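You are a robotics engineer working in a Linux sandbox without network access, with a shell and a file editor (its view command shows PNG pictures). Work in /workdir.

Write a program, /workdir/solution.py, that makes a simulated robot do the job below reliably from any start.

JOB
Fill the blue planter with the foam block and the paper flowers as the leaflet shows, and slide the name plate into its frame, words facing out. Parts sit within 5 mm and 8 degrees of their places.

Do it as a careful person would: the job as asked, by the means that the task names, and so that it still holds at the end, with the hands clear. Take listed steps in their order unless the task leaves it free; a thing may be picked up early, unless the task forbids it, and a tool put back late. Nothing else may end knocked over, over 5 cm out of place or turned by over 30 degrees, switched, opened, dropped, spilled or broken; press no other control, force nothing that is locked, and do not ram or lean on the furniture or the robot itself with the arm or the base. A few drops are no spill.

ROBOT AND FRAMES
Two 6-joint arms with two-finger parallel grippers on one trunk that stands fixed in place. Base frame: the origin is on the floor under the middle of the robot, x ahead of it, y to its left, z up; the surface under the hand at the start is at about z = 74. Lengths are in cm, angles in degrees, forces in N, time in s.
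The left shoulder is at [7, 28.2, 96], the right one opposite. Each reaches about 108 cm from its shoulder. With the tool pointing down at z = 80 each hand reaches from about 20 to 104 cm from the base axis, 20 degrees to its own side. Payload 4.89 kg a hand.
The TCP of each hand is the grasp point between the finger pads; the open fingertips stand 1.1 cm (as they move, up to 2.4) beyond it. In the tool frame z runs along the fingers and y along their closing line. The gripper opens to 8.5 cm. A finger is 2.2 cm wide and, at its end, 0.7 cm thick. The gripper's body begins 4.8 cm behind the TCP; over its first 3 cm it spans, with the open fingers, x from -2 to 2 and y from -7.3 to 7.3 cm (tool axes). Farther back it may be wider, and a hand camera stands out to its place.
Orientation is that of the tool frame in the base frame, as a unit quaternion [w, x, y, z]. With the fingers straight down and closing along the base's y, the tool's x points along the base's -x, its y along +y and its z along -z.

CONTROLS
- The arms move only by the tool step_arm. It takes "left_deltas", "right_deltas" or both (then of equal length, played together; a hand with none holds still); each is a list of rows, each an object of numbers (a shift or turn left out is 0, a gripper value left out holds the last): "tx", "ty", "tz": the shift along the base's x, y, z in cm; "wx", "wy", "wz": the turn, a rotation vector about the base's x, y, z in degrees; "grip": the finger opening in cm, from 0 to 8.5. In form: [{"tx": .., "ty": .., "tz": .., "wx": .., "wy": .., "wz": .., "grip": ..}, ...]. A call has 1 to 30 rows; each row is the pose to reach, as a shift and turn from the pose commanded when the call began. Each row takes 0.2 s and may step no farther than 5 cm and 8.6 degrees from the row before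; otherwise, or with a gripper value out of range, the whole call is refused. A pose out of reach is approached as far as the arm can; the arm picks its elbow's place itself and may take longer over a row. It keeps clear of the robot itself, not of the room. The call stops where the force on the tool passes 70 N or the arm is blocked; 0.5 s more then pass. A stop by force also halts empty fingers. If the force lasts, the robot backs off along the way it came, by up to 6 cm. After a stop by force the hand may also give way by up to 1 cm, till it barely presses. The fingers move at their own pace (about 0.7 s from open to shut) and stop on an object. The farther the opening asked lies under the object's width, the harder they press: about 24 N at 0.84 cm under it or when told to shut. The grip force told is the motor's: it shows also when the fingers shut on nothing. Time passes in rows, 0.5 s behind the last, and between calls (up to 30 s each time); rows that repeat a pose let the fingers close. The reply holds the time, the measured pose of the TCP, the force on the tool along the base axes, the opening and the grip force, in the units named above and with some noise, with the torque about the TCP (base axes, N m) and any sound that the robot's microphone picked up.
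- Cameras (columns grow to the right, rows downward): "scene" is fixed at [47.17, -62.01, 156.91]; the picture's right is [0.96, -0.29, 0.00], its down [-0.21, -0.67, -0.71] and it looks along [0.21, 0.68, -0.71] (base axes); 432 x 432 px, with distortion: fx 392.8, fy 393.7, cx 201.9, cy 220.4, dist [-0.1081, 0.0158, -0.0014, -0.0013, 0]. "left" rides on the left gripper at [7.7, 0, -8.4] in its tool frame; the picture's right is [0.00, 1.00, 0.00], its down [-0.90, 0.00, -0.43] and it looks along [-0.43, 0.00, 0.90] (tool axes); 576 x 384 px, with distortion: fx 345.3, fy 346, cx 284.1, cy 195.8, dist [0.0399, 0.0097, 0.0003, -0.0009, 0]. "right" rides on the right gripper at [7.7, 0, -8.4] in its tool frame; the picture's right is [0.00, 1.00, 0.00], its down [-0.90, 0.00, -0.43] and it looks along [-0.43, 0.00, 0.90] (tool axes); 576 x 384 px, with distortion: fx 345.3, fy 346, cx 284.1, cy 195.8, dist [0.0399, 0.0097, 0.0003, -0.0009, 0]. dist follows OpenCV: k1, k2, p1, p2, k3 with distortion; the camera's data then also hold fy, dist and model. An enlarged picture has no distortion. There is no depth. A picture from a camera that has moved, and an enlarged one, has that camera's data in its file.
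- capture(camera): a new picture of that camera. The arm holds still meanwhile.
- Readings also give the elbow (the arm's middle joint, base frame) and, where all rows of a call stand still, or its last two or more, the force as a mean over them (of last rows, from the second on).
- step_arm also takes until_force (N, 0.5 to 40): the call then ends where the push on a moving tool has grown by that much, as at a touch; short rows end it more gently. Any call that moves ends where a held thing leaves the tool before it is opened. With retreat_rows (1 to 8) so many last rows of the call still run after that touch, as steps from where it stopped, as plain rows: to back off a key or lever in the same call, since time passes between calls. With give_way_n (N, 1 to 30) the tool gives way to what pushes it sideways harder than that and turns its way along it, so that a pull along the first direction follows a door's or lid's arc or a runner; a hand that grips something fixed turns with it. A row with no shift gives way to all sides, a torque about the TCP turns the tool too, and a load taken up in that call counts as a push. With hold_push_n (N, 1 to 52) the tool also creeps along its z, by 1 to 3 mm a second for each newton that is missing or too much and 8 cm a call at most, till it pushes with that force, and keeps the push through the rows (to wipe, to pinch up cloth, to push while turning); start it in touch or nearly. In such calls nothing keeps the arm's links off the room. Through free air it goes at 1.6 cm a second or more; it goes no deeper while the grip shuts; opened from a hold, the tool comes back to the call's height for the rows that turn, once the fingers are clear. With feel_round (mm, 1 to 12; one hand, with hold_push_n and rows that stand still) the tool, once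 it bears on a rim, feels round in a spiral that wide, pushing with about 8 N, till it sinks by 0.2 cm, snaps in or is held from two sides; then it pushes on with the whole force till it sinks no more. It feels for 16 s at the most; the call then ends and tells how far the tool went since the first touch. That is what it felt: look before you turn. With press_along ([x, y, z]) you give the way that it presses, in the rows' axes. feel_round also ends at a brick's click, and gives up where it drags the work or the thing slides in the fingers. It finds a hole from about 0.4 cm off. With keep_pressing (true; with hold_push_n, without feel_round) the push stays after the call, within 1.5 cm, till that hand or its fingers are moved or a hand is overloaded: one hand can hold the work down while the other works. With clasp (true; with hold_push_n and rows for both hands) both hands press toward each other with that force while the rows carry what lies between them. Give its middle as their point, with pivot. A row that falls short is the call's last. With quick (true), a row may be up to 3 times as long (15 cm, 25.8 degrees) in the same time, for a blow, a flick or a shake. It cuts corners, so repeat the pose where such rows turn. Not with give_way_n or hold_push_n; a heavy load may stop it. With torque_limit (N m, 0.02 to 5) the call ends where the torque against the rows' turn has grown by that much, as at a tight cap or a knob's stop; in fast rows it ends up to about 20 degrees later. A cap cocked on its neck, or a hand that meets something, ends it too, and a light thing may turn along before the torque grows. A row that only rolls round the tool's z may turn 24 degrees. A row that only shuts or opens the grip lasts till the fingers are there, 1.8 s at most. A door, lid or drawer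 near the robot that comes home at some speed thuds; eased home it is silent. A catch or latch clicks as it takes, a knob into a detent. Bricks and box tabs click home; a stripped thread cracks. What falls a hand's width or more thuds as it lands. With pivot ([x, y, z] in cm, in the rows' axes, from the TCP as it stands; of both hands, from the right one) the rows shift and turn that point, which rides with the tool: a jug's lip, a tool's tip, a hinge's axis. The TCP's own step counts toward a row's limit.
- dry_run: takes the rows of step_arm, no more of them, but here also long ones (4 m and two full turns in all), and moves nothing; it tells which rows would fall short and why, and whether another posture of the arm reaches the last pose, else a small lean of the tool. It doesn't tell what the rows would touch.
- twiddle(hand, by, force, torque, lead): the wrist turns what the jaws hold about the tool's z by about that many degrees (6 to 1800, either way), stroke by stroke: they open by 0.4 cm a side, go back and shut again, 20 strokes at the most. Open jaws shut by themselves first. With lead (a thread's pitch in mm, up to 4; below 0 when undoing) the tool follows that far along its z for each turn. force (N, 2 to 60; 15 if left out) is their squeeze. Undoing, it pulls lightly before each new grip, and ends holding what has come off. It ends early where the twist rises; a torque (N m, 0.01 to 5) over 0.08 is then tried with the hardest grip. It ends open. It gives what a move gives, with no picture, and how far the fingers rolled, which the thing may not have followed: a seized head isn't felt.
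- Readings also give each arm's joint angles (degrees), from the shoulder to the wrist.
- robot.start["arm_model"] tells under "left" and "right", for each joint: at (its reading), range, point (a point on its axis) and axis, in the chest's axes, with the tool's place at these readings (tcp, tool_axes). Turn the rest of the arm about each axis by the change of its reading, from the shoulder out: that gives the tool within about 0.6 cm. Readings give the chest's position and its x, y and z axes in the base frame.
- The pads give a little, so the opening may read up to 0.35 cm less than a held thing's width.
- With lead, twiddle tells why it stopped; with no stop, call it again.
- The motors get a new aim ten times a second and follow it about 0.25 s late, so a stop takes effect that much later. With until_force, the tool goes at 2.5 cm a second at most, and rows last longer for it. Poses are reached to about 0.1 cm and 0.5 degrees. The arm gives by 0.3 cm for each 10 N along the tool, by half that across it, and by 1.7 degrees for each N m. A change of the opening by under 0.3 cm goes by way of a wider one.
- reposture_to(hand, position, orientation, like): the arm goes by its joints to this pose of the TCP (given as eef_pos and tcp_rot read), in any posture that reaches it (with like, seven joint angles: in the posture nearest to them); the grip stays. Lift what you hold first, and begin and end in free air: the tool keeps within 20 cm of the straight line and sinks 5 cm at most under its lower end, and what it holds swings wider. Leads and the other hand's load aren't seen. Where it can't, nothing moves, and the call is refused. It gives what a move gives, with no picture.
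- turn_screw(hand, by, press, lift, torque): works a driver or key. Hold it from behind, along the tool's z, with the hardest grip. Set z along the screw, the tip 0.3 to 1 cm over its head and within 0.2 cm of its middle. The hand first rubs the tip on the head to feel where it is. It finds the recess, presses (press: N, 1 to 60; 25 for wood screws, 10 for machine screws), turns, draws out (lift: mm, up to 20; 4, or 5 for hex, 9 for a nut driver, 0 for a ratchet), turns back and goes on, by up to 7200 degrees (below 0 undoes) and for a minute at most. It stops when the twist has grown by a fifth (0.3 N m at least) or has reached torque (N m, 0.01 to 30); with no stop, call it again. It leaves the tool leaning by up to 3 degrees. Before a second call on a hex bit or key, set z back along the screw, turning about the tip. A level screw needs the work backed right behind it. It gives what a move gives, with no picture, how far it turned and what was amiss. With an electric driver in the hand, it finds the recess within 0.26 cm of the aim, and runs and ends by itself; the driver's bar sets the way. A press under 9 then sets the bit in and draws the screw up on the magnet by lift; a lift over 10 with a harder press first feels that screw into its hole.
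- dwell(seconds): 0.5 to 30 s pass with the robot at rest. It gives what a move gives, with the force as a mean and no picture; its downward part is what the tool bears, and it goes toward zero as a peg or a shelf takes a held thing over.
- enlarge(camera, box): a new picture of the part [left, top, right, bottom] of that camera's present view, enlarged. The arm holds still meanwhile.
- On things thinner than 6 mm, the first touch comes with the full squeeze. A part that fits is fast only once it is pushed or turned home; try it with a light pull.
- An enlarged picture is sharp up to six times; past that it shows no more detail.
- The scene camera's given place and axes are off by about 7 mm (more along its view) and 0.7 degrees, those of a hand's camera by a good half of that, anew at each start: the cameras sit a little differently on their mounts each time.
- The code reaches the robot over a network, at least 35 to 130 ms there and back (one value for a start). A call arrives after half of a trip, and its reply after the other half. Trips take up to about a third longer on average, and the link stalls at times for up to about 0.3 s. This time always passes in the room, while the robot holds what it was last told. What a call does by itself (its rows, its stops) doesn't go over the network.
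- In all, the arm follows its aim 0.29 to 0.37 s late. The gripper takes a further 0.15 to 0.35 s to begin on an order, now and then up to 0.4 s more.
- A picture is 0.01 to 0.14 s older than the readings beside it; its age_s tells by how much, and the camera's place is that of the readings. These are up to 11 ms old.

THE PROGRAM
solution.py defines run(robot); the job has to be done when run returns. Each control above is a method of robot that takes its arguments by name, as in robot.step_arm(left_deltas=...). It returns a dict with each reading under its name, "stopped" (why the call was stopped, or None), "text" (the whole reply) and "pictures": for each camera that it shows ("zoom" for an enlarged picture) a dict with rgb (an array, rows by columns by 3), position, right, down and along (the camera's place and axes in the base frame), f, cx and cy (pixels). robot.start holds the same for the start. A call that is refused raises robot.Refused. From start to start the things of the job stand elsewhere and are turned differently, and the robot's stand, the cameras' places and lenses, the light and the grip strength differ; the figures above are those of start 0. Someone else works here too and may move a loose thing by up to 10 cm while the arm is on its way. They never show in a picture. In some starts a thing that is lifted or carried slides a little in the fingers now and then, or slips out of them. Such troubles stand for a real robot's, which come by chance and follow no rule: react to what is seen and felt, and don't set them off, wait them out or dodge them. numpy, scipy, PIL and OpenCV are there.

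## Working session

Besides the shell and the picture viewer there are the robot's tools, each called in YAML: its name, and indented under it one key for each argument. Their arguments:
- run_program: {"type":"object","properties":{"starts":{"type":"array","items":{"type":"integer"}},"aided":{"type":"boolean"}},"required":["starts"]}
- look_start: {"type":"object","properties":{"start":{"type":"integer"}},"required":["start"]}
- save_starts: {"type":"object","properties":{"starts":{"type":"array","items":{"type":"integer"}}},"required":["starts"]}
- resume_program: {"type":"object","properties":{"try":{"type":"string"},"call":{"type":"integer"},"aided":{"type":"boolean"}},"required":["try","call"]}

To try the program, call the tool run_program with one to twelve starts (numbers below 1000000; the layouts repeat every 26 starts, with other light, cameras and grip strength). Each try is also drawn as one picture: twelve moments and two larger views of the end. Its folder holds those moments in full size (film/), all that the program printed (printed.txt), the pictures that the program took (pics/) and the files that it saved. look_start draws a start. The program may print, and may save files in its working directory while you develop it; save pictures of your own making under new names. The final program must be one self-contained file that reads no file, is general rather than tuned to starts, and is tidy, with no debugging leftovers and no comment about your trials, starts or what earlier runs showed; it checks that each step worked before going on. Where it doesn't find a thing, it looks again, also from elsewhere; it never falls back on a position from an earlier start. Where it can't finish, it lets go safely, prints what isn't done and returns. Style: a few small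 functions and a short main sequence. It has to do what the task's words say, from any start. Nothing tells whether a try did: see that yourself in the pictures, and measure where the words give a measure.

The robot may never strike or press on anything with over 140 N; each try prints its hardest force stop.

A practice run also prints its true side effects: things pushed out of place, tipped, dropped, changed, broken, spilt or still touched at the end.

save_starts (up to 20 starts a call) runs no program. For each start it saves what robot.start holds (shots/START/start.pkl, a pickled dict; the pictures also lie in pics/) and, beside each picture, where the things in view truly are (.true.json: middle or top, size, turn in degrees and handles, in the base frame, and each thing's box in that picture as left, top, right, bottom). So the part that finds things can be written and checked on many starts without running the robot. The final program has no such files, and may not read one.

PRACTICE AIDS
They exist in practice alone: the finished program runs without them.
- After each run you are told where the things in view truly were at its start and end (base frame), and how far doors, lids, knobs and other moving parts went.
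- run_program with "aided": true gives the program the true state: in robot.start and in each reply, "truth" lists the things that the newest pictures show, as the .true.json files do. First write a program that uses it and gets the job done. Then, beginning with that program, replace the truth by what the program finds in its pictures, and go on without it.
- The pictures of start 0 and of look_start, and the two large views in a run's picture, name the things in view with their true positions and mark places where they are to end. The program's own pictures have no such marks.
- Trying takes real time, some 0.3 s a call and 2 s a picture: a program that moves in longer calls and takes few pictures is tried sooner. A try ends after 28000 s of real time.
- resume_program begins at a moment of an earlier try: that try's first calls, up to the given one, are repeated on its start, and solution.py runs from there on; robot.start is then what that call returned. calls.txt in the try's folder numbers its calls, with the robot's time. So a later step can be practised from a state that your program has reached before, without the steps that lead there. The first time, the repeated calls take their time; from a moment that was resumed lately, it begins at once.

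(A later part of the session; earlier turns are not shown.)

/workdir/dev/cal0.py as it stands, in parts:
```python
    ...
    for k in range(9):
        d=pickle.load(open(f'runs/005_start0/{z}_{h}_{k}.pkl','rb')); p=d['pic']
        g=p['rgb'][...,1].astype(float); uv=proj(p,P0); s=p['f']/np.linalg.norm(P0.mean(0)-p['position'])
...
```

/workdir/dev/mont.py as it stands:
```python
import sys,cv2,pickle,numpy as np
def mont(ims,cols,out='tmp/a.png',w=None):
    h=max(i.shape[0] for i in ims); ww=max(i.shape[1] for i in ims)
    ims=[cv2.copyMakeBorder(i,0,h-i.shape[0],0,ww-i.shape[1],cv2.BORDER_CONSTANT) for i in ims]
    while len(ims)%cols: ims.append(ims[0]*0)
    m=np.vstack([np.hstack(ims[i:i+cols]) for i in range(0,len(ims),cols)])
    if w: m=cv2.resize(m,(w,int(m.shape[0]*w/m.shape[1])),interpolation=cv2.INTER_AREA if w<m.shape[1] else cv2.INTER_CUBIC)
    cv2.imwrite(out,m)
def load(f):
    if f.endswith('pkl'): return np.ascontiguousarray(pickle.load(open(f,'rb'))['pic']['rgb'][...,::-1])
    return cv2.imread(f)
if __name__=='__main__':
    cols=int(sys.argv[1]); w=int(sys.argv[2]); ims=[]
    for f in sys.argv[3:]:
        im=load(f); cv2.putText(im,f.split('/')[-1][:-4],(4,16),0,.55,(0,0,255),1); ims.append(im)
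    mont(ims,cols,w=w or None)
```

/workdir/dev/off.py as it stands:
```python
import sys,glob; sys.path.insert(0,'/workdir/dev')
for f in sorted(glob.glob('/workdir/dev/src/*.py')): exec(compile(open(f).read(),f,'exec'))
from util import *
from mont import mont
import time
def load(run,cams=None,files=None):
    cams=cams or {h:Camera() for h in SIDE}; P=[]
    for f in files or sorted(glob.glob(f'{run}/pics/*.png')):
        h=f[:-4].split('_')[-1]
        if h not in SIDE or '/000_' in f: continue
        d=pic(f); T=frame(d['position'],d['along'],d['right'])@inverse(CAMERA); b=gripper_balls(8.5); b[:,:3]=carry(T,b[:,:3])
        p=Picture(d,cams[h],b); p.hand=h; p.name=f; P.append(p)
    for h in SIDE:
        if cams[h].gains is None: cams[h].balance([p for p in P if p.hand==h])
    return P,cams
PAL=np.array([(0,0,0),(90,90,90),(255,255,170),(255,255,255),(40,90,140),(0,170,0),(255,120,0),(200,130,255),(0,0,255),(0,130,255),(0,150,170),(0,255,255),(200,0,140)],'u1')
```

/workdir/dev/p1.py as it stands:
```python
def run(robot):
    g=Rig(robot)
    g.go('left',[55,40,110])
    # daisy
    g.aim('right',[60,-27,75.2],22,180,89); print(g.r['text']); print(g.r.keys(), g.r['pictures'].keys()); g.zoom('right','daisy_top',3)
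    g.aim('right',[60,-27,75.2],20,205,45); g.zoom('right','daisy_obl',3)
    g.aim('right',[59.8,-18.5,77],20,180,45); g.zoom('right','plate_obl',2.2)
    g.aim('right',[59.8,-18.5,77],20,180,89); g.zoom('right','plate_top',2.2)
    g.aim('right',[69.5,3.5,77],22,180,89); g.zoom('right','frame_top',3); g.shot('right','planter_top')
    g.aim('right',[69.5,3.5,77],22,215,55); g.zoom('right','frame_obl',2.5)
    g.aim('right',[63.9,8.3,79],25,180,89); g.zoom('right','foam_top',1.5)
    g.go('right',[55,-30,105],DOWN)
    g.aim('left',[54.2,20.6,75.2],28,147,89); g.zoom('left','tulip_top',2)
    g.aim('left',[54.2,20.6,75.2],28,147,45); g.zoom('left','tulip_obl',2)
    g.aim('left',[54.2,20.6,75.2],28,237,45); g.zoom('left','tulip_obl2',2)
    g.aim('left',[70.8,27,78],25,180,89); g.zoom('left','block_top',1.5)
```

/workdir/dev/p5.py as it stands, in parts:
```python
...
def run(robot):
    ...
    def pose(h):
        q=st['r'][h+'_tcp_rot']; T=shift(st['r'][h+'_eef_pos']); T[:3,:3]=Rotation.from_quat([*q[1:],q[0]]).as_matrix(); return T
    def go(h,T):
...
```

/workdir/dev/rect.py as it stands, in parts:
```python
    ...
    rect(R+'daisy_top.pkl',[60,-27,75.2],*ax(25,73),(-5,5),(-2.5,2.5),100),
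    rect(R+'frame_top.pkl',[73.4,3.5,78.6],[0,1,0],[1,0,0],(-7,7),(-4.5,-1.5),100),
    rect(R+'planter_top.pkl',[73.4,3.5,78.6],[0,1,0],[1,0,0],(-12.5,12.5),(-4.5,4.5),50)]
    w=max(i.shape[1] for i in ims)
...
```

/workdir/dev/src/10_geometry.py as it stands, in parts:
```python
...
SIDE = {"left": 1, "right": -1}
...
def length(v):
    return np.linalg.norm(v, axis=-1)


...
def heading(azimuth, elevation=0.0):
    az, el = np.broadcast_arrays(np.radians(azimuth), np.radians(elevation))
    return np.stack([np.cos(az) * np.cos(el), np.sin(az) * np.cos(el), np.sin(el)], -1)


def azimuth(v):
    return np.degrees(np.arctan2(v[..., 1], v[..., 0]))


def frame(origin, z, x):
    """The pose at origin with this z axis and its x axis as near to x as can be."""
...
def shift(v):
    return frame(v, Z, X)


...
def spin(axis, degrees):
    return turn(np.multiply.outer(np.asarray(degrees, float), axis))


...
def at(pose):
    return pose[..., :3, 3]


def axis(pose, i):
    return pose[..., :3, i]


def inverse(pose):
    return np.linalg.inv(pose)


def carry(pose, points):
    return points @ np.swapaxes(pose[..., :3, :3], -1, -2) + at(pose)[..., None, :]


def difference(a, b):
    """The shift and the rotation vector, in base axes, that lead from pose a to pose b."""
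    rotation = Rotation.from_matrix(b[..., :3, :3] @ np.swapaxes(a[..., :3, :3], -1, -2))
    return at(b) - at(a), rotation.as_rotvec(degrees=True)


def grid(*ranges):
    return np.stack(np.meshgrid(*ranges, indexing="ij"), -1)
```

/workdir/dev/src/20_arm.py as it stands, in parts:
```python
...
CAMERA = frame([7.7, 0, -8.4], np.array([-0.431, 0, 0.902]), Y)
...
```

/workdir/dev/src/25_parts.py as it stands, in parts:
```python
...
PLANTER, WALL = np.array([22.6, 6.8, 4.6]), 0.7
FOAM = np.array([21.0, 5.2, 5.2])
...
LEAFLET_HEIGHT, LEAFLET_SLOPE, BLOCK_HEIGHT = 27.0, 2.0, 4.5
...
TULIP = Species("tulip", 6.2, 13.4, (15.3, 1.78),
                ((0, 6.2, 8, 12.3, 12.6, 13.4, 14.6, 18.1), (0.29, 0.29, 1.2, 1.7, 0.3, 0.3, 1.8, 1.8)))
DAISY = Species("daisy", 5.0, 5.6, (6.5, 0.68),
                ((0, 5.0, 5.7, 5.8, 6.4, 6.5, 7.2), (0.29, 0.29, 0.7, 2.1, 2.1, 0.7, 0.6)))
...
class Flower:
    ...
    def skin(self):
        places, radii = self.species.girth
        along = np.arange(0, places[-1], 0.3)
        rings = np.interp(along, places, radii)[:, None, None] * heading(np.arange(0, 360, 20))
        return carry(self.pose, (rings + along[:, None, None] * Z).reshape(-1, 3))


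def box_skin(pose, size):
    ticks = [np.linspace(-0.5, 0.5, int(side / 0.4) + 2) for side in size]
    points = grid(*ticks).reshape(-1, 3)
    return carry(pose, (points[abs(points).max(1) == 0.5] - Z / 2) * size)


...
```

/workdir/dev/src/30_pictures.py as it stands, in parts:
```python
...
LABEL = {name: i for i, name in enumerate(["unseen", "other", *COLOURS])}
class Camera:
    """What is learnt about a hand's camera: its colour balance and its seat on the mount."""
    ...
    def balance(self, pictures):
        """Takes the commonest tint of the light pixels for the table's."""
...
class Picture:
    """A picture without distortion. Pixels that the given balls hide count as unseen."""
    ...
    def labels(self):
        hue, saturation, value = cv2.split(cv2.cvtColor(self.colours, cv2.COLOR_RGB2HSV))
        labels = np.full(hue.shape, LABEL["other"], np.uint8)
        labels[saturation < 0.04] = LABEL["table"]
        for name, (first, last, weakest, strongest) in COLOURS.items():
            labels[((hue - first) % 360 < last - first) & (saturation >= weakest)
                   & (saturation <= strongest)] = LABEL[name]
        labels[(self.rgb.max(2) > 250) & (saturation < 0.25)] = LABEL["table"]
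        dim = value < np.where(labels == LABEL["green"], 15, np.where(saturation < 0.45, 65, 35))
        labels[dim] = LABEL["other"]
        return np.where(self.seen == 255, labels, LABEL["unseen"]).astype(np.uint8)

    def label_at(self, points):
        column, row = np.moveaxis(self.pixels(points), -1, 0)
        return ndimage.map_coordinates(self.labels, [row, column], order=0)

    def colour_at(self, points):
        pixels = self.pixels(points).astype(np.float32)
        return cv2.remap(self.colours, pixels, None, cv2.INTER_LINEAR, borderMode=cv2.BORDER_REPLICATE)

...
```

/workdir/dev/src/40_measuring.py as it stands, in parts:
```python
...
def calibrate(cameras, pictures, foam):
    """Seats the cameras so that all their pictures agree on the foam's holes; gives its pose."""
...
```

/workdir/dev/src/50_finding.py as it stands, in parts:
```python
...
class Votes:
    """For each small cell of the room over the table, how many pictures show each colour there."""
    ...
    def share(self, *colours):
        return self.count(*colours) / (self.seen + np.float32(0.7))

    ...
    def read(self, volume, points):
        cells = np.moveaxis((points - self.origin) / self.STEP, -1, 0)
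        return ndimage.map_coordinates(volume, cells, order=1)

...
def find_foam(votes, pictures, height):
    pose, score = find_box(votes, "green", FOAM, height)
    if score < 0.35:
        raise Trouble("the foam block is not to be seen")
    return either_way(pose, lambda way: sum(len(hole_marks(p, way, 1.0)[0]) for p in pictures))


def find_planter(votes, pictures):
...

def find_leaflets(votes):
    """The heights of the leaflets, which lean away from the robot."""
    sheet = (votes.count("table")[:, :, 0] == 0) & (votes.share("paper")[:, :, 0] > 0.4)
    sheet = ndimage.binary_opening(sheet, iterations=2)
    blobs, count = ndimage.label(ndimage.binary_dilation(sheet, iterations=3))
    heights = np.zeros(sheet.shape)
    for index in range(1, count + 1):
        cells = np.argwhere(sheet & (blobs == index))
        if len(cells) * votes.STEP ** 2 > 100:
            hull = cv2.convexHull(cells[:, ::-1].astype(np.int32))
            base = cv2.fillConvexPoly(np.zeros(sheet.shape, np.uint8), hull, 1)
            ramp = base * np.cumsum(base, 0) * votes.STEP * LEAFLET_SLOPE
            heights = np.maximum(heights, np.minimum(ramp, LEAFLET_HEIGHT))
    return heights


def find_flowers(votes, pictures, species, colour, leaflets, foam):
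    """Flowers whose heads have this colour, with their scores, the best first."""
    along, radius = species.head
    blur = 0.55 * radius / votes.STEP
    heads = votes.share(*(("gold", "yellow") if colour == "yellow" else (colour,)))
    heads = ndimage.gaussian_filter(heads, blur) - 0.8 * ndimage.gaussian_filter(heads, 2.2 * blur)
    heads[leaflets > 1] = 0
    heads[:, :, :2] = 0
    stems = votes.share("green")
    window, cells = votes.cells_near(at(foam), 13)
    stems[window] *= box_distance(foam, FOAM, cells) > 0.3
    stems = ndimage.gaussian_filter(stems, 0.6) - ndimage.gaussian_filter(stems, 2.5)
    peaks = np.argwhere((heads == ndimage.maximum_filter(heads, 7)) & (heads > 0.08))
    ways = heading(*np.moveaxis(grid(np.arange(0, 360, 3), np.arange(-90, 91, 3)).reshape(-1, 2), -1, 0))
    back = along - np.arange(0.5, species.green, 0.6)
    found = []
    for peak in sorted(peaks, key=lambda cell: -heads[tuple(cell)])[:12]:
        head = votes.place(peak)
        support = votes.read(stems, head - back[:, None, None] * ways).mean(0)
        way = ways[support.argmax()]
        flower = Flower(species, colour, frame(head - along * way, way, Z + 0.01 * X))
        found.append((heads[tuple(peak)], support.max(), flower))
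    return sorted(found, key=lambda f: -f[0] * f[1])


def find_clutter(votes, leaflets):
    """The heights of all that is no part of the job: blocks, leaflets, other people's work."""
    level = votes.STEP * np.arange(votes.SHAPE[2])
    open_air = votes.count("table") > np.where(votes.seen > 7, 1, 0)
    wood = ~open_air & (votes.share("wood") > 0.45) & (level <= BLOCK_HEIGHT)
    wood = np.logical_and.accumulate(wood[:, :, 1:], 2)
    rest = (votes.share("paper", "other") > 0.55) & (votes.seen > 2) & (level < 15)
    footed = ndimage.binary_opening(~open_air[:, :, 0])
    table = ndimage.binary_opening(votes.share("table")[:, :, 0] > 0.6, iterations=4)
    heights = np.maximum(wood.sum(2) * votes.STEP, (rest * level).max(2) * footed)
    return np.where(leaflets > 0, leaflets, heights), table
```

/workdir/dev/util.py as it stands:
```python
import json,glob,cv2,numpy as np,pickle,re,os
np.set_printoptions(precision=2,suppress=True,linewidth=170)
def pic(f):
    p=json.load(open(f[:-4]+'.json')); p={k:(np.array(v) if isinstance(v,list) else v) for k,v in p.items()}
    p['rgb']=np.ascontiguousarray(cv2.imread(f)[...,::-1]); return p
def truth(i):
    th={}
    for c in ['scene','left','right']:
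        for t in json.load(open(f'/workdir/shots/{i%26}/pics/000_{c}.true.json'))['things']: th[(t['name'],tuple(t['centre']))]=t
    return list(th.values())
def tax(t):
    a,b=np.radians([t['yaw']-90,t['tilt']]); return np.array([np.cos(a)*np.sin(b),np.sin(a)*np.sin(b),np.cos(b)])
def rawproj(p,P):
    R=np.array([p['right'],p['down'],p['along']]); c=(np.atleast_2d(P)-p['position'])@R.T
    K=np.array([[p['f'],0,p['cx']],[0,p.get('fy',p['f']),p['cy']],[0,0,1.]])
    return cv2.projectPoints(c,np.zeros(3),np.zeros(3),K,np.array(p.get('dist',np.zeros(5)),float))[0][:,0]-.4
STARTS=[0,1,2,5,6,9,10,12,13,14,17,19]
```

View /workdir/tmp/a.png

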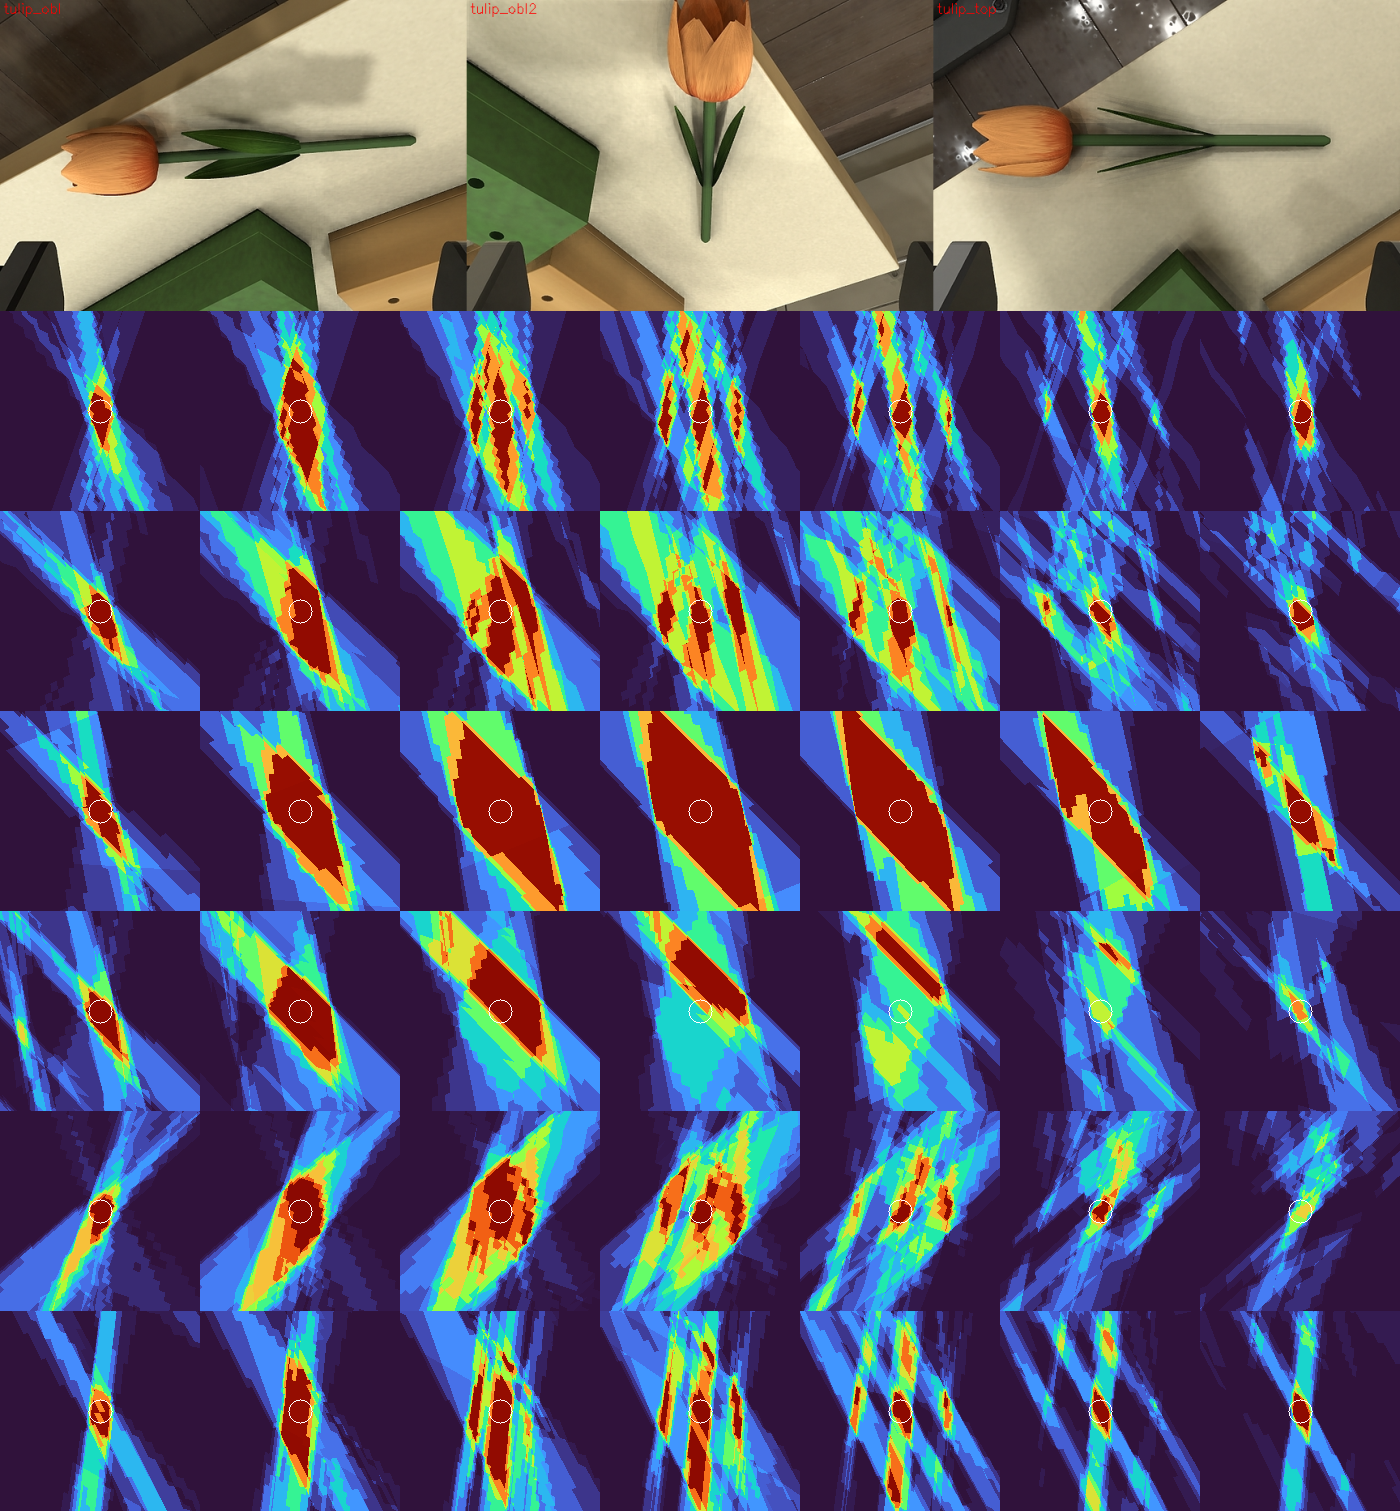

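```bash
cd /workdir && python3 - <<'E'
f='dev/src/30_pictures.py'; s=open(f).read()
a=s.index('        dim = value <'); b=s.index('        return np.where(self.seen')
s=s[:a]+'''        pale = np.isin(labels, [LABEL["table"], LABEL["paper"], LABEL["wood"], LABEL["pink"]])
        darkest = np.where(pale, 0.42, 0.15) * np.percentile(value, 95)
        labels[(value < darkest) & (labels != LABEL["green"]) | (value < 14)] = LABEL["other"]
'''+s[b:]
open(f,'w').write(s)
f='dev/src/25_parts.py'; s=open(f).read()
s=s.replace("((0, 6.2, 8, 12.3, 12.6, 13.4, 14.6, 18.1), (0.29, 0.29, 1.2, 1.7, 0.3, 0.3, 1.8, 1.8))","((0, 6.2, 8, 12.3, 13.4, 14.6, 18.1), (0.29, 0.29, 1.1, 1.6, 0.9, 1.8, 1.7))")
open(f,'w').write(s)
f='dev/src/50_finding.py'; s=open(f).read()
a=s.index('def find_leaflets'); b=s.index('def find_flowers')
s=s[:a]+'''def hulls(mask, least):
    """The convex hulls of the mask's patches that have at least so many cells."""
    patches, count = ndimage.label(ndimage.binary_dilation(mask, iterations=3))
    for index in range(1, count + 1):
        cells = np.argwhere(mask & (patches == index))
        if len(cells) >= least:
            corners = cv2.convexHull(cells[:, ::-1].astype(np.int32))
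            yield cv2.fillConvexPoly(np.zeros(mask.shape, np.uint8), corners, 1) > 0


def find_table(votes):
    bare = ndimage.binary_opening(votes.share("table")[:, :, 0] > 0.55, iterations=3)
    return max(hulls(bare, 1000), key=np.sum)


def find_leaflets(votes, table):
    """The heights of the leaflets, which lean away from the robot."""
    paper, bare = (ndimage.gaussian_filter(votes.share(c)[:, :, 0], 1) for c in ("paper", "table"))
    sheets = ndimage.binary_opening((paper > 0.3) & (paper > 1.3 * bare), iterations=2)
    heights = np.zeros(table.shape)
    for base in hulls(sheets & table.any(0), 400):
        ramp = base * np.cumsum(base, 0) * votes.STEP * LEAFLET_SLOPE
        heights = np.maximum(heights, np.minimum(ramp, LEAFLET_HEIGHT))
    return heights


'''+s[b:s.index('def find_clutter')]+'''def find_clutter(votes, table, parts):
    """The heights of the blocks and of other people's things; parts are points on the job's own."""
    level = votes.STEP * np.arange(votes.SHAPE[2])
    wood = (votes.share("wood") > 0.42) & (votes.share("table") < 0.2) & (level <= BLOCK_HEIGHT)
    blocks = np.logical_and.accumulate(wood[:, :, 1:], 2).sum(2) * votes.STEP
    blocks = ndimage.median_filter(blocks, 3)
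    taken = np.zeros(table.shape, bool)
    cells = np.round((parts - votes.origin) / votes.STEP).astype(int)[:, :2]
    taken[tuple(np.clip(cells, 0, np.array(table.shape) - 1).T)] = True
    foreign = ndimage.binary_erosion(table, iterations=2) & ~ndimage.binary_dilation(taken, iterations=3)
    foreign &= ndimage.binary_opening(votes.share("table")[:, :, 0] < 0.15) & (votes.seen[:, :, 0] > 1)
    bright = ndimage.uniform_filter(votes.share("paper"), (3, 3, 1)) > 0.4
    tall = (bright * level * (level < 12)).max(2)
    rest = np.where(tall > BLOCK_HEIGHT, tall + 4, np.where(blocks > 0, 0, 2))
    return np.maximum(blocks, foreign * rest)
'''
open(f,'w').write(s)
E
cat > tmp/t.py <<'E'
exec(open('/workdir/dev/off.py').read())
def top(P,z,step=.25):
    g=grid(np.arange(30,115,step),np.arange(-72,58,step),[z])[:,:,0]
    a=np.array([np.where(p.label_at(g)[...,None]>0,p.colour_at(g),np.nan) for p in P]); return np.nan_to_num(np.nanmedian(a,0)).clip(0,255).astype('u1')[...,::-1]
import warnings; warnings.simplefilter('ignore')
ims=[]
for s in map(int,sys.argv[1:]):
    P,c=load(f'runs/008_start{s}'); T=truth(s)
    v=Votes(P,74.)
    foam=find_foam(v,P,5.2); foam,cn,rms=calibrate(list(c.values()),P,foam)
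    v=Votes(P,at(foam)[2]-5.2); tb=find_table(v); L=find_leaflets(v,tb); pl=find_planter(v,P)
    F=[find_flowers(v,P,TULIP,k,L,foam)[0][2] for k in('red','yellow','purple','orange')]+[f[2] for f in find_flowers(v,P,DAISY,'gold',L,foam)[:3]]
    parts=np.vstack([box_skin(foam,FOAM),box_skin(pl,PLANTER)]+[f.skin() for f in F])
    H=np.maximum(L,find_clutter(v,tb,parts))
    a=top(P,v.origin[2]+1); b=cv2.applyColorMap((np.sqrt(H/27)*255).astype('u1'),cv2.COLORMAP_TURBO); b[tb&(H==0)]=255
    b=cv2.resize(b,None,fx=2,fy=2,interpolation=0)
    for q in ((parts-v.origin)*4+.5).astype(int)[::3]: b[min(q[0],339),q[1]]=(150,150,150)
    ims+=[a[::-1,::-1],b[::-1,::-1]]
mont(ims,4)
E
python3 tmp/t.py 0 13 19 5 1 12 14 17
```

```text
(no output)
```

View /workdir/tmp/a.png

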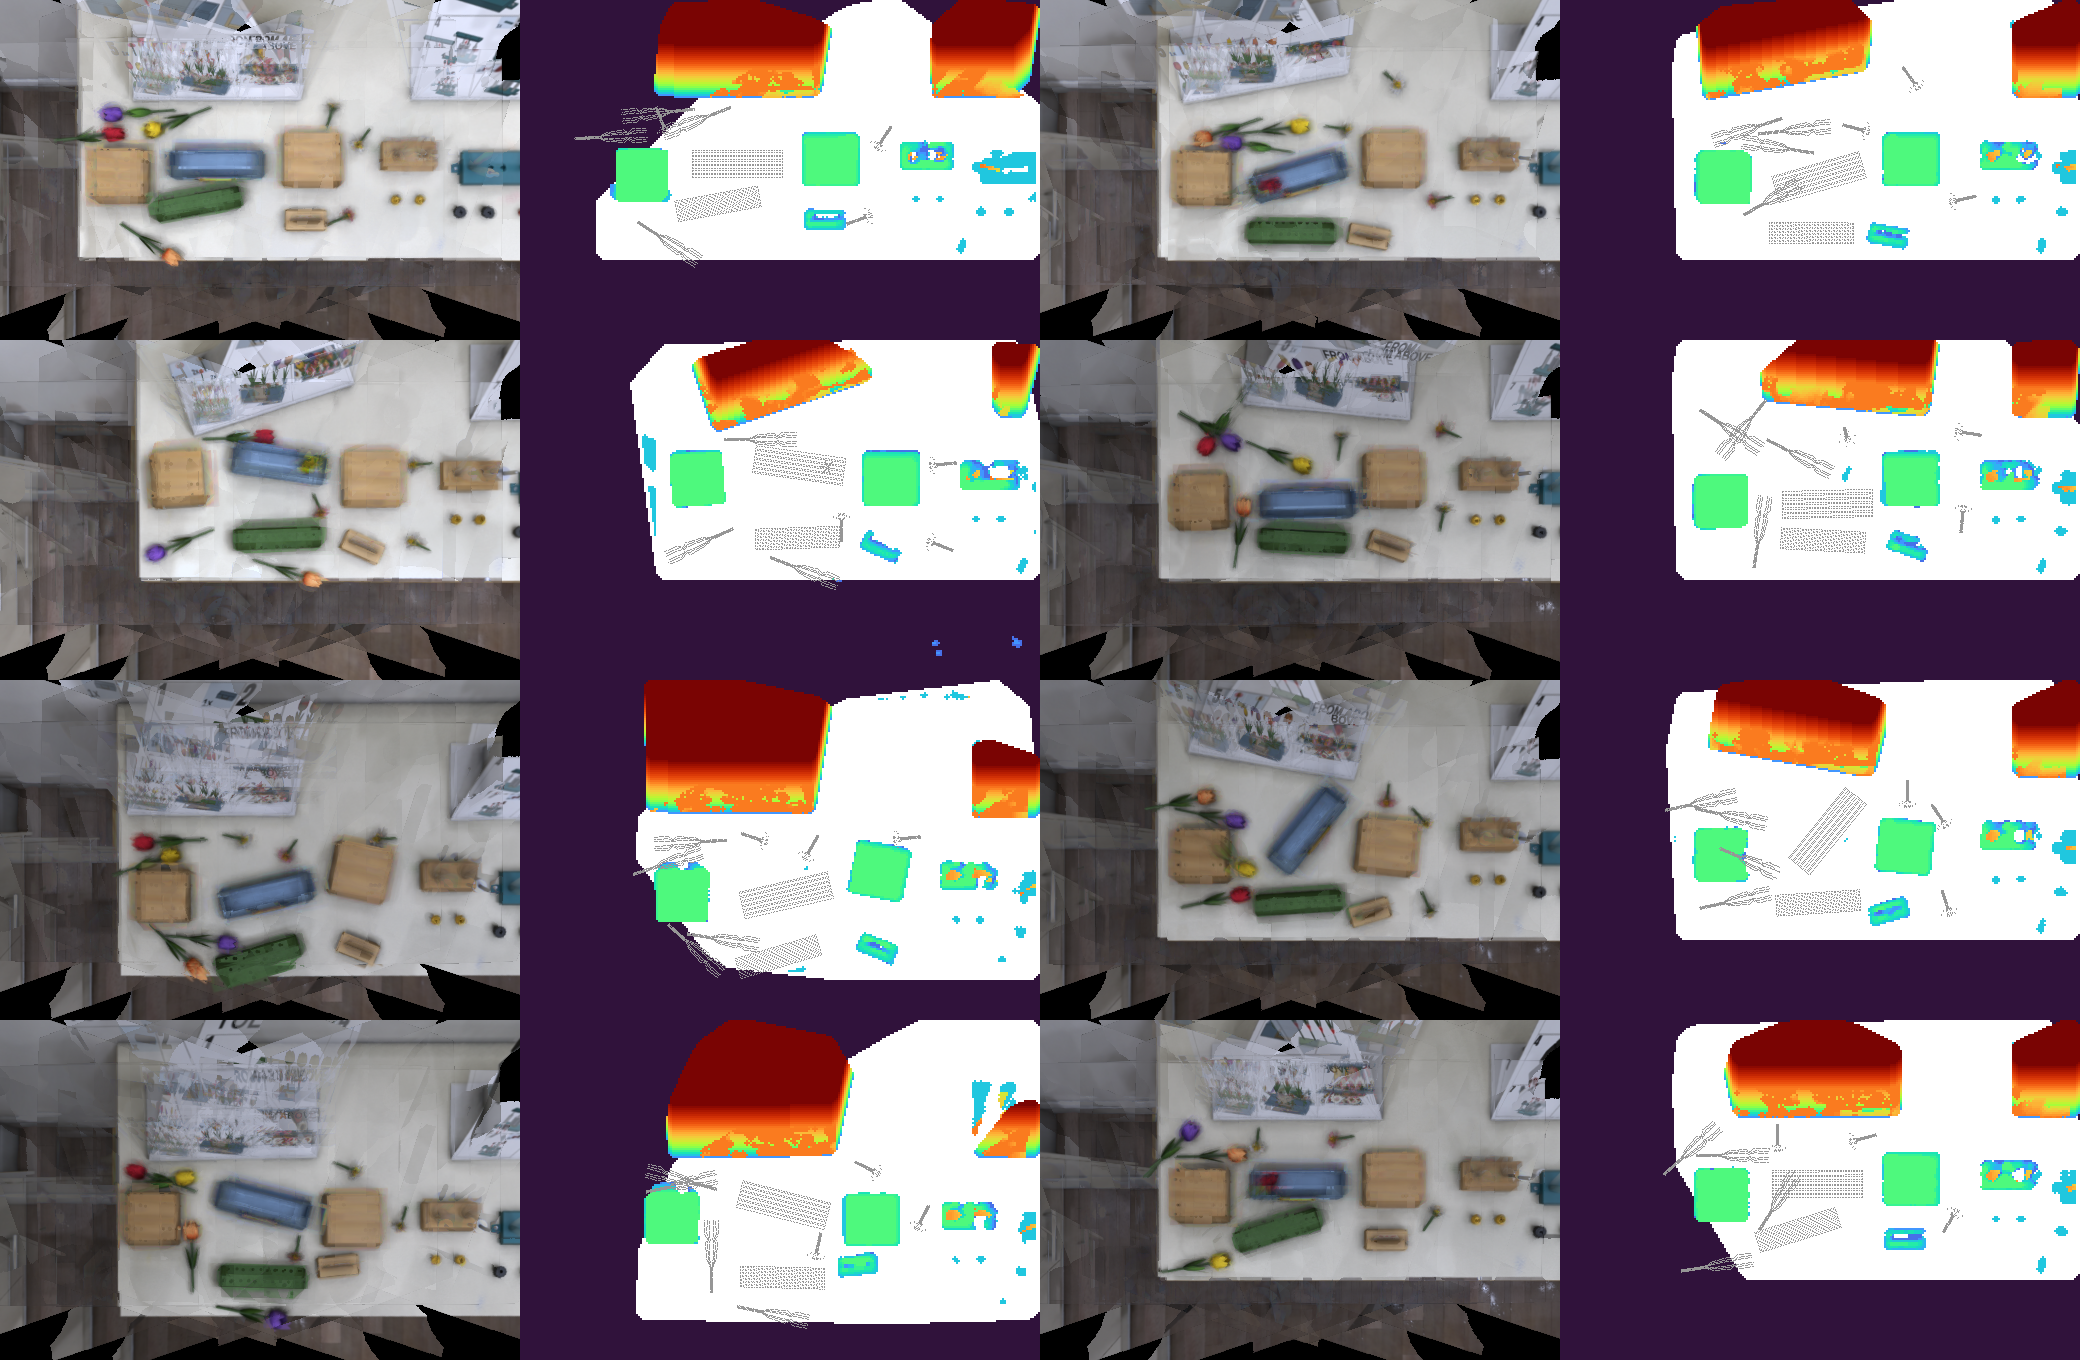

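```bash
cd /workdir && cat dev/rect.py | head -30; cat > tmp/t.py <<'E'
exec(open('/workdir/dev/off.py').read())
cams={h:Camera() for h in SIDE}
def pk(f,h=None):
    d=pickle.load(open(f,'rb')); p=d['pic']; st=d['state']
    h=h or min(SIDE,key=lambda h:abs(length(np.array(st[h+'_eef_pos'])-p['position'])-11.4))
    return Picture(p,cams[h],[])
P=[pk(f'runs/005_start0/{z}_{h}_{k}.pkl') for h in SIDE for z in('cal','calz') for k in range(9)]
for h in SIDE: cams[h].balance([p for p in P if p.camera is cams[h]])
foam,cn,rms=calibrate(list(cams.values()),P,frame([63.9,8.3,79.2],Z,heading(-80))); print(at(foam),cn,rms,[difference(np.eye(4),c.seat) for c in cams.values()])
Q={n:pk(f'runs/004_start0/{n}.pkl') for n in('plate_obl','plate_top','frame_obl','frame_top','planter_top')}
pl=frame([73.75,3.5,78.6],Z,heading(-90))
pl,m=fit(pl,rim_marks,P+[Q['planter_top']],UPRIGHT); print(at(pl),azimuth(axis(pl,0)),len(m))
def rect(p,pose,xs,zs,y,s=.0125):
    g=np.moveaxis(grid(np.arange(*xs,s),[y],np.arange(*zs,-s))[:,0],0,1)
    im=p.colour_at(carry(pose,g)).clip(0,255).astype('u1')[...,::-1].copy()
    for x in np.arange(np.ceil(xs[0]),xs[1]): cv2.line(im,(int((x-xs[0])/s),0),(int((x-xs[0])/s),999),(0,0,0)); cv2.putText(im,str(x),(int((x-xs[0])/s),12),0,.4,(0,0,255))
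    for z in np.arange(np.floor(zs[0]),zs[1],-1): cv2.line(im,(0,int((zs[0]-z)/s)),(999,int((zs[0]-z)/s)),(0,0,0)); cv2.putText(im,str(z),(0,int((zs[0]-z)/s)),0,.4,(0,0,255))
    return im
plate=frame([59.8,-18.5,79.1],Z,heading(-90))
mont([rect(Q['frame_obl'],pl,(-5,5),(.5,-5),-3.4),rect(Q['frame_obl'],pl,(-5,5),(.5,-5),-4.1),rect(Q['plate_obl'],plate,(-5,5),(.5,-5),-.15),rect(Q['frame_top'],pl@spin(X,-90),(-5,5),(-1.5,-7),0.3)],2)
E
python3 tmp/t.py
```

```text
import pickle,cv2,numpy as np,sys
sys.path.insert(0,'dev')
from scipy.spatial.transform import Rotation as Rot
from mont import mont
CAL={'right':np.array([-0.11,0.19,-0.205,0.006,0.,-0.006]),'left':np.array([-0.514,0.209,-0.811,0.001,0.01,-0.007])}
def K(p): return np.array([[p['f'],0,p['cx']],[0,p.get('fy',p['f']),p['cy']],[0,0,1.]])
def proj(p,P,d):
    R=np.array([p['right'],p['down'],p['along']]); c=(P-p['position'])@R.T
    c=(c-d[:3])@Rot.from_rotvec(d[3:]).as_matrix()
    return cv2.projectPoints(c,np.zeros(3),np.zeros(3),K(p),np.array(p.get('dist',np.zeros(5)),float))[0][:,0]-.35
def rect(f,o,a,b,ra,rb,s):
    d=pickle.load(open(f,'rb')); p=d['pic']
    A,B=np.meshgrid(np.arange(ra[0],ra[1],1/s),np.arange(rb[0],rb[1],1/s))
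    P=np.array(o)+A[...,None]*np.array(a)+B[...,None]*np.array(b)
    uv=proj(p,P.reshape(-1,3),CAL[d['cam']]).reshape(*A.shape,2).astype('f4')
    im=cv2.remap(np.ascontiguousarray(p['rgb'][...,::-1]),uv[...,0],uv[...,1],cv2.INTER_CUBIC)
    for x in np.arange(np.ceil(ra[0]),ra[1]):
        u=int(round((x-ra[0])*s)); im[:,u]=im[:,u]*.6+np.array([100,0,0]); cv2.putText(im,f'{x:.0f}',(u+2,12),0,.4,(255,0,0))
    for y in np.arange(np.ceil(rb[0]),rb[1]):
        v=int(round((y-rb[0])*s)); im[v]=im[v]*.6+np.array([100,0,0]); cv2.putText(im,f'{y:.0f}',(2,v-2),0,.4,(255,0,0))
    return im
def ax(yaw,tilt):
    a,t=np.radians([yaw-90,tilt]); return np.array([np.cos(a)*np.sin(t),np.sin(a)*np.sin(t),np.cos(t)]),np.array([-np.sin(a),np.cos(a),0])
if __name__=='__main__':
    R='runs/004_start0/'
    ims=[rect(R+'tulip_top.pkl',[54.2,20.6,75.2],*ax(-33,84),(-10,10),(-2.5,2.5),70),
    rect(R+'daisy_top.pkl',[60,-27,75.2],*ax(25,73),(-5,5),(-2.5,2.5),100),
    rect(R+'frame_top.pkl',[73.4,3.5,78.6],[0,1,0],[1,0,0],(-7,7),(-4.5,-1.5),100),
    rect(R+'planter_top.pkl',[73.4,3.5,78.6],[0,1,0],[1,0,0],(-12.5,12.5),(-4.5,4.5),50)]
    w=max(i.shape[1] for i in ims)
[63.91  8.35 79.17] [248, 248] 0.01013996329636324 [(array([-0.51,  0.2 , -0.79]), array([ 0.07,  0.55, -0.28])), (array([-0.1 ,  0.19, -0.19]), array([ 0.38, -0.01, -0.21]))]
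[73.81  3.58 78.53] -89.75481783917999 3184
```

View /workdir/tmp/a.png

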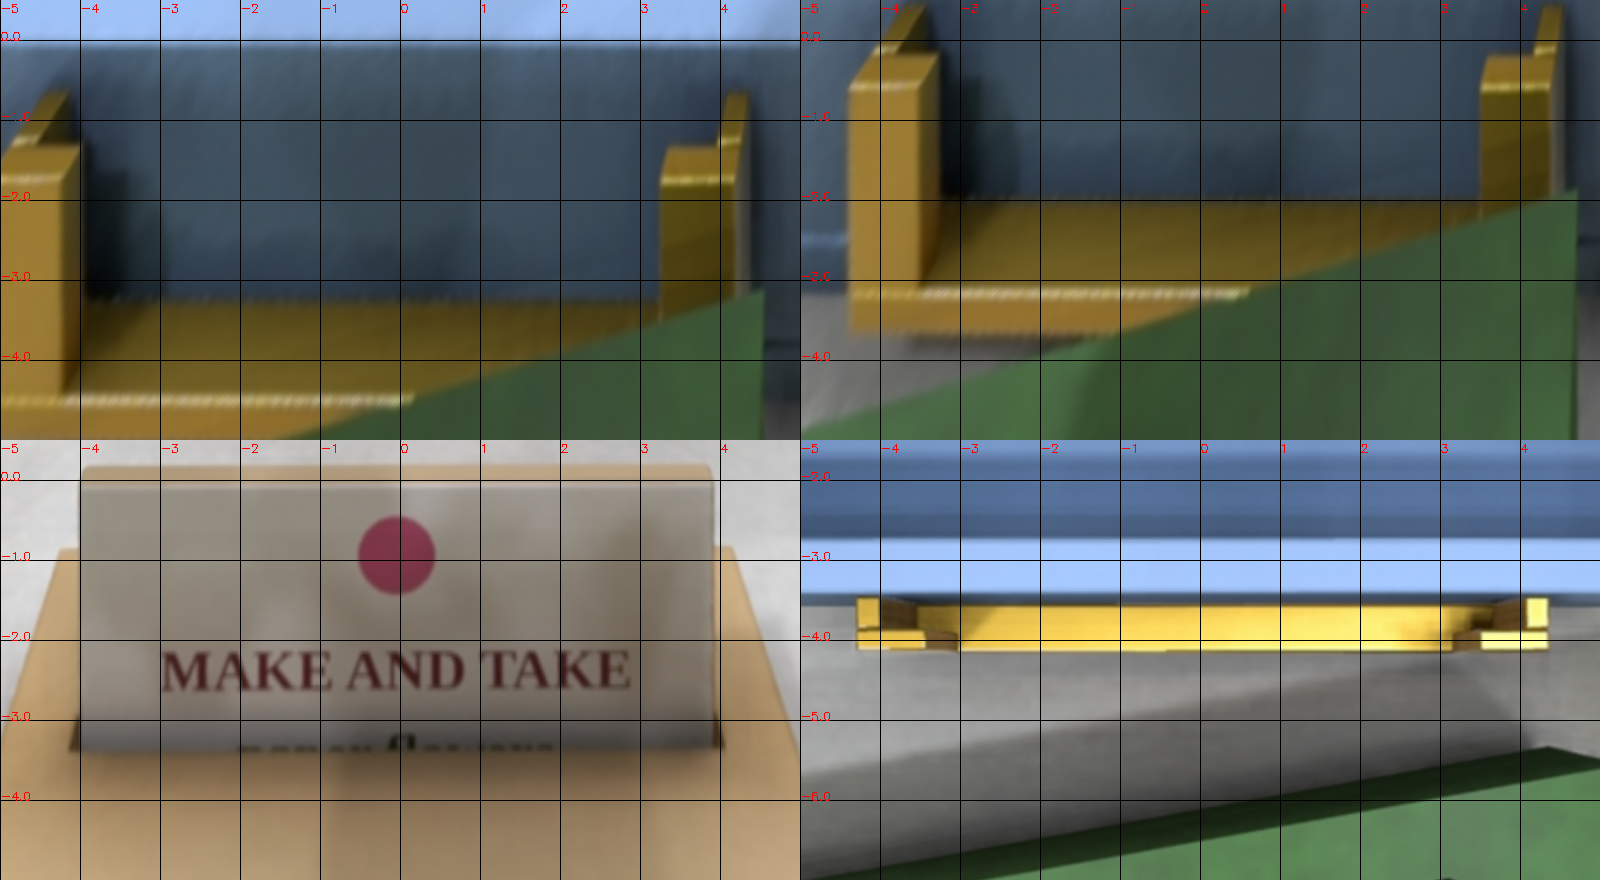

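```bash
cd /workdir
cat > tmp/t.py <<'E'
exec(open('/workdir/dev/off.py').read())
for i in range(0,26,3):
    d=pickle.load(open(f'shots/{i}/start.pkl','rb'))
    for h in SIDE:
        q=d[h+'_tcp_rot']; T=shift(d[h+'_eef_pos']); T[:3,:3]=Rotation.from_quat([*q[1:],q[0]]).as_matrix(); p=d['pictures'][h]
        print(i,h,d[h+'_eef_pos'],q,difference(CAMERA,inverse(T)@frame(p['position'],np.array(p['along']),p['right'])),p['f'],p['cx'],p['cy'])
print({k:type(v) for k,v in d.items()},{k:type(v) for k,v in p.items()})
E
python3 tmp/t.py; cat runs/007_start0/calls.txt | head -20; df -h /workdir | tail -1
```

```text
0 left [61.18, 32.55, 116.01] [0.0, 0.0, 1.0, 0.0] (array([ 0.01,  0.06, -0.02]), array([ 0.01,  0.  , -0.  ])) 345.3 284.1 195.8
0 right [52.3, -20.17, 108.68] [0.0, 0.0, 1.0, 0.0] (array([ 0.01,  0.05, -0.1 ]), array([-0.05,  0.  ,  0.02])) 345.3 284.1 195.8
3 left [53.51, 16.71, 108.87] [0.0, 0.0, 1.0, 0.0] (array([-0.03,  0.05,  0.02]), array([-0.01,  0.02, -0.03])) 345.3 284.1 195.8
3 right [50.72, -36.3, 114.5] [0.0, 0.0, 1.0, 0.0] (array([ 0.01,  0.06, -0.08]), array([-0.03,  0.02,  0.  ])) 345.3 284.1 195.8
6 left [62.98, 10.31, 102.42] [0.0, 0.0, 1.0, 0.0] (array([ 0.04,  0.02, -0.04]), array([-0.02,  0.1 ,  0.06])) 345.3 284.1 195.8
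6 right [49.75, -32.37, 109.09] [0.0, 0.0, 1.0, 0.0] (array([ 0.03, -0.03, -0.08]), array([-0.04,  0.12,  0.02])) 345.3 284.1 195.8
9 left [59.81, 19.47, 110.68] [0.0, 0.0, 1.0, 0.0] (array([-0.08,  0.06,  0.15]), array([-0.08,  0.13, -0.02])) 345.3 284.1 195.8
9 right [58.91, -29.9, 114.96] [0.0, 0.0, 1.0, 0.0] (array([-0.02,  0.01, -0.1 ]), array([-0.08,  0.14, -0.01])) 345.3 284.1 195.8
12 left [54.46, 13.22, 105.5] [0.0, 0.0, 1.0, 0.0] (array([-0.02, -0.08, -0.02]), array([-0.09, -0.03,  0.01])) 345.3 284.1 195.8
12 right [62.16, -37.65, 100.53] [0.0, 0.0, 1.0, 0.0] (array([-0.02, -0.03, -0.08]), array([-0.11, -0.  ,  0.02])) 345.3 284.1 195.8
15 left [53.82, 15.65, 101.14] [0.0, 0.0, 1.0, 0.0] (array([-0.02,  0.06, -0.  ]), array([-0.05,  0.02,  0.03])) 345.3 284.1 195.8
15 right [65.5, -25.38, 100.94] [0.0, 0.0, 1.0, 0.0] (array([ 0.  ,  0.04, -0.08]), array([-0.08,  0.06,  0.06])) 345.3 284.1 195.8
18 left [62.52, 35.9, 99.42] [0.0, 0.0, 1.0, 0.0] (array([ 0.01,  0.11, -0.02]), array([ 0.02,  0.06, -0.06])) 345.3 284.1 195.8
18 right [55.48, -8.02, 106.26] [0.0, 0.0, 1.0, 0.001] (array([ 0.03,  0.06, -0.09]), array([ 0.07,  0.06, -0.03])) 345.3 284.1 195.8
21 left [49.68, 25.97, 114.71] [0.0, 0.0, 1.0, 0.0] (array([-0.05, -0.03, -0.02]), array([-0.09, -0.01, -0.05])) 345.3 284.1 195.8
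21 right [54.02, -15.06, 116.13] [0.0, 0.0, 1.0, 0.0] (array([-0.04, -0.01, -0.06]), array([-0.08,  0.02, -0.05])) 345.3 284.1 195.8
24 left [57.87, 14.07, 100.54] [0.0, 0.0, 1.0, 0.0] (array([-0.33,  0.08,  0.59]), array([ 0.03,  0.1 , -0.03])) 345.3 284.1 195.8
24 right [52.94, -29.09, 102.14] [0.0, 0.0, 1.0, 0.0] (array([-0.02,  0.03, -0.08]), array([-0.02,  0.08, -0.03])) 345.3 284.1 195.8
{'stopped': <class 'NoneType'>, 'text': <class 'str'>, 'time': <class 'float'>, 'left_eef_pos': <class 'list'>, 'left_tcp_rot': <class 'list'>, 'left_wrist_force': <class 'list'>, 'left_ft_torque': <class 'list'>, 'left_finger_gap': <class 'float'>, 'left_grip_force': <class 'float'>, 'left_joint angles': <class 'list'>, 'left_elbow': <class 'list'>, 'right_eef_pos': <class 'list'>, 'right_tcp_rot': <class 'list'>, 'right_wrist_force': <class 'list'>, 'right_ft_torque': <class 'list'>, 'right_finger_gap': <class 'float'>, 'right_grip_force': <class 'float'>, 'right_joint angles': <class 'list'>, 'right_elbow': <class 'list'>, 'chest position': <class 'list'>, 'chest axes': <class 'list'>, 'pictures': <class 'dict'>, 'arm_model': <class 'dict'>} {'position': <class 'numpy.ndarray'>, 'right': <class 'numpy.ndarray'>, 'down': <class 'numpy.ndarray'>, 'along': <class 'numpy.ndarray'>, 'f': <class 'float'>, 'cx': <class 'float'>, 'cy': <class 'float'>, 'fy': <class 'float'>, 'dist': <class 'numpy.ndarray'>, 'model': <class 'str'>, 'age_s': <class 'float'>, 'rgb': <class 'numpy.ndarray'>}
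1 2.5 s step_arm
2 3.4 s step_arm
3 4.3 s step_arm
4 5.2 s step_arm
5 6.0 s step_arm
6 6.9 s step_arm
7 7.8 s step_arm
8 8.7 s step_arm
9 9.6 s step_arm
10 10.5 s step_arm
11 11.4 s step_arm
12 12.3 s step_arm
13 13.2 s step_arm
14 14.1 s step_arm
15 15.0 s step_arm
16 15.9 s step_arm
17 16.8 s step_arm
18 17.6 s step_arm
19 18.5 s step_arm
20 19.4 s step_arm
/dev/vda        252G  1.7G   80G   2% /
```

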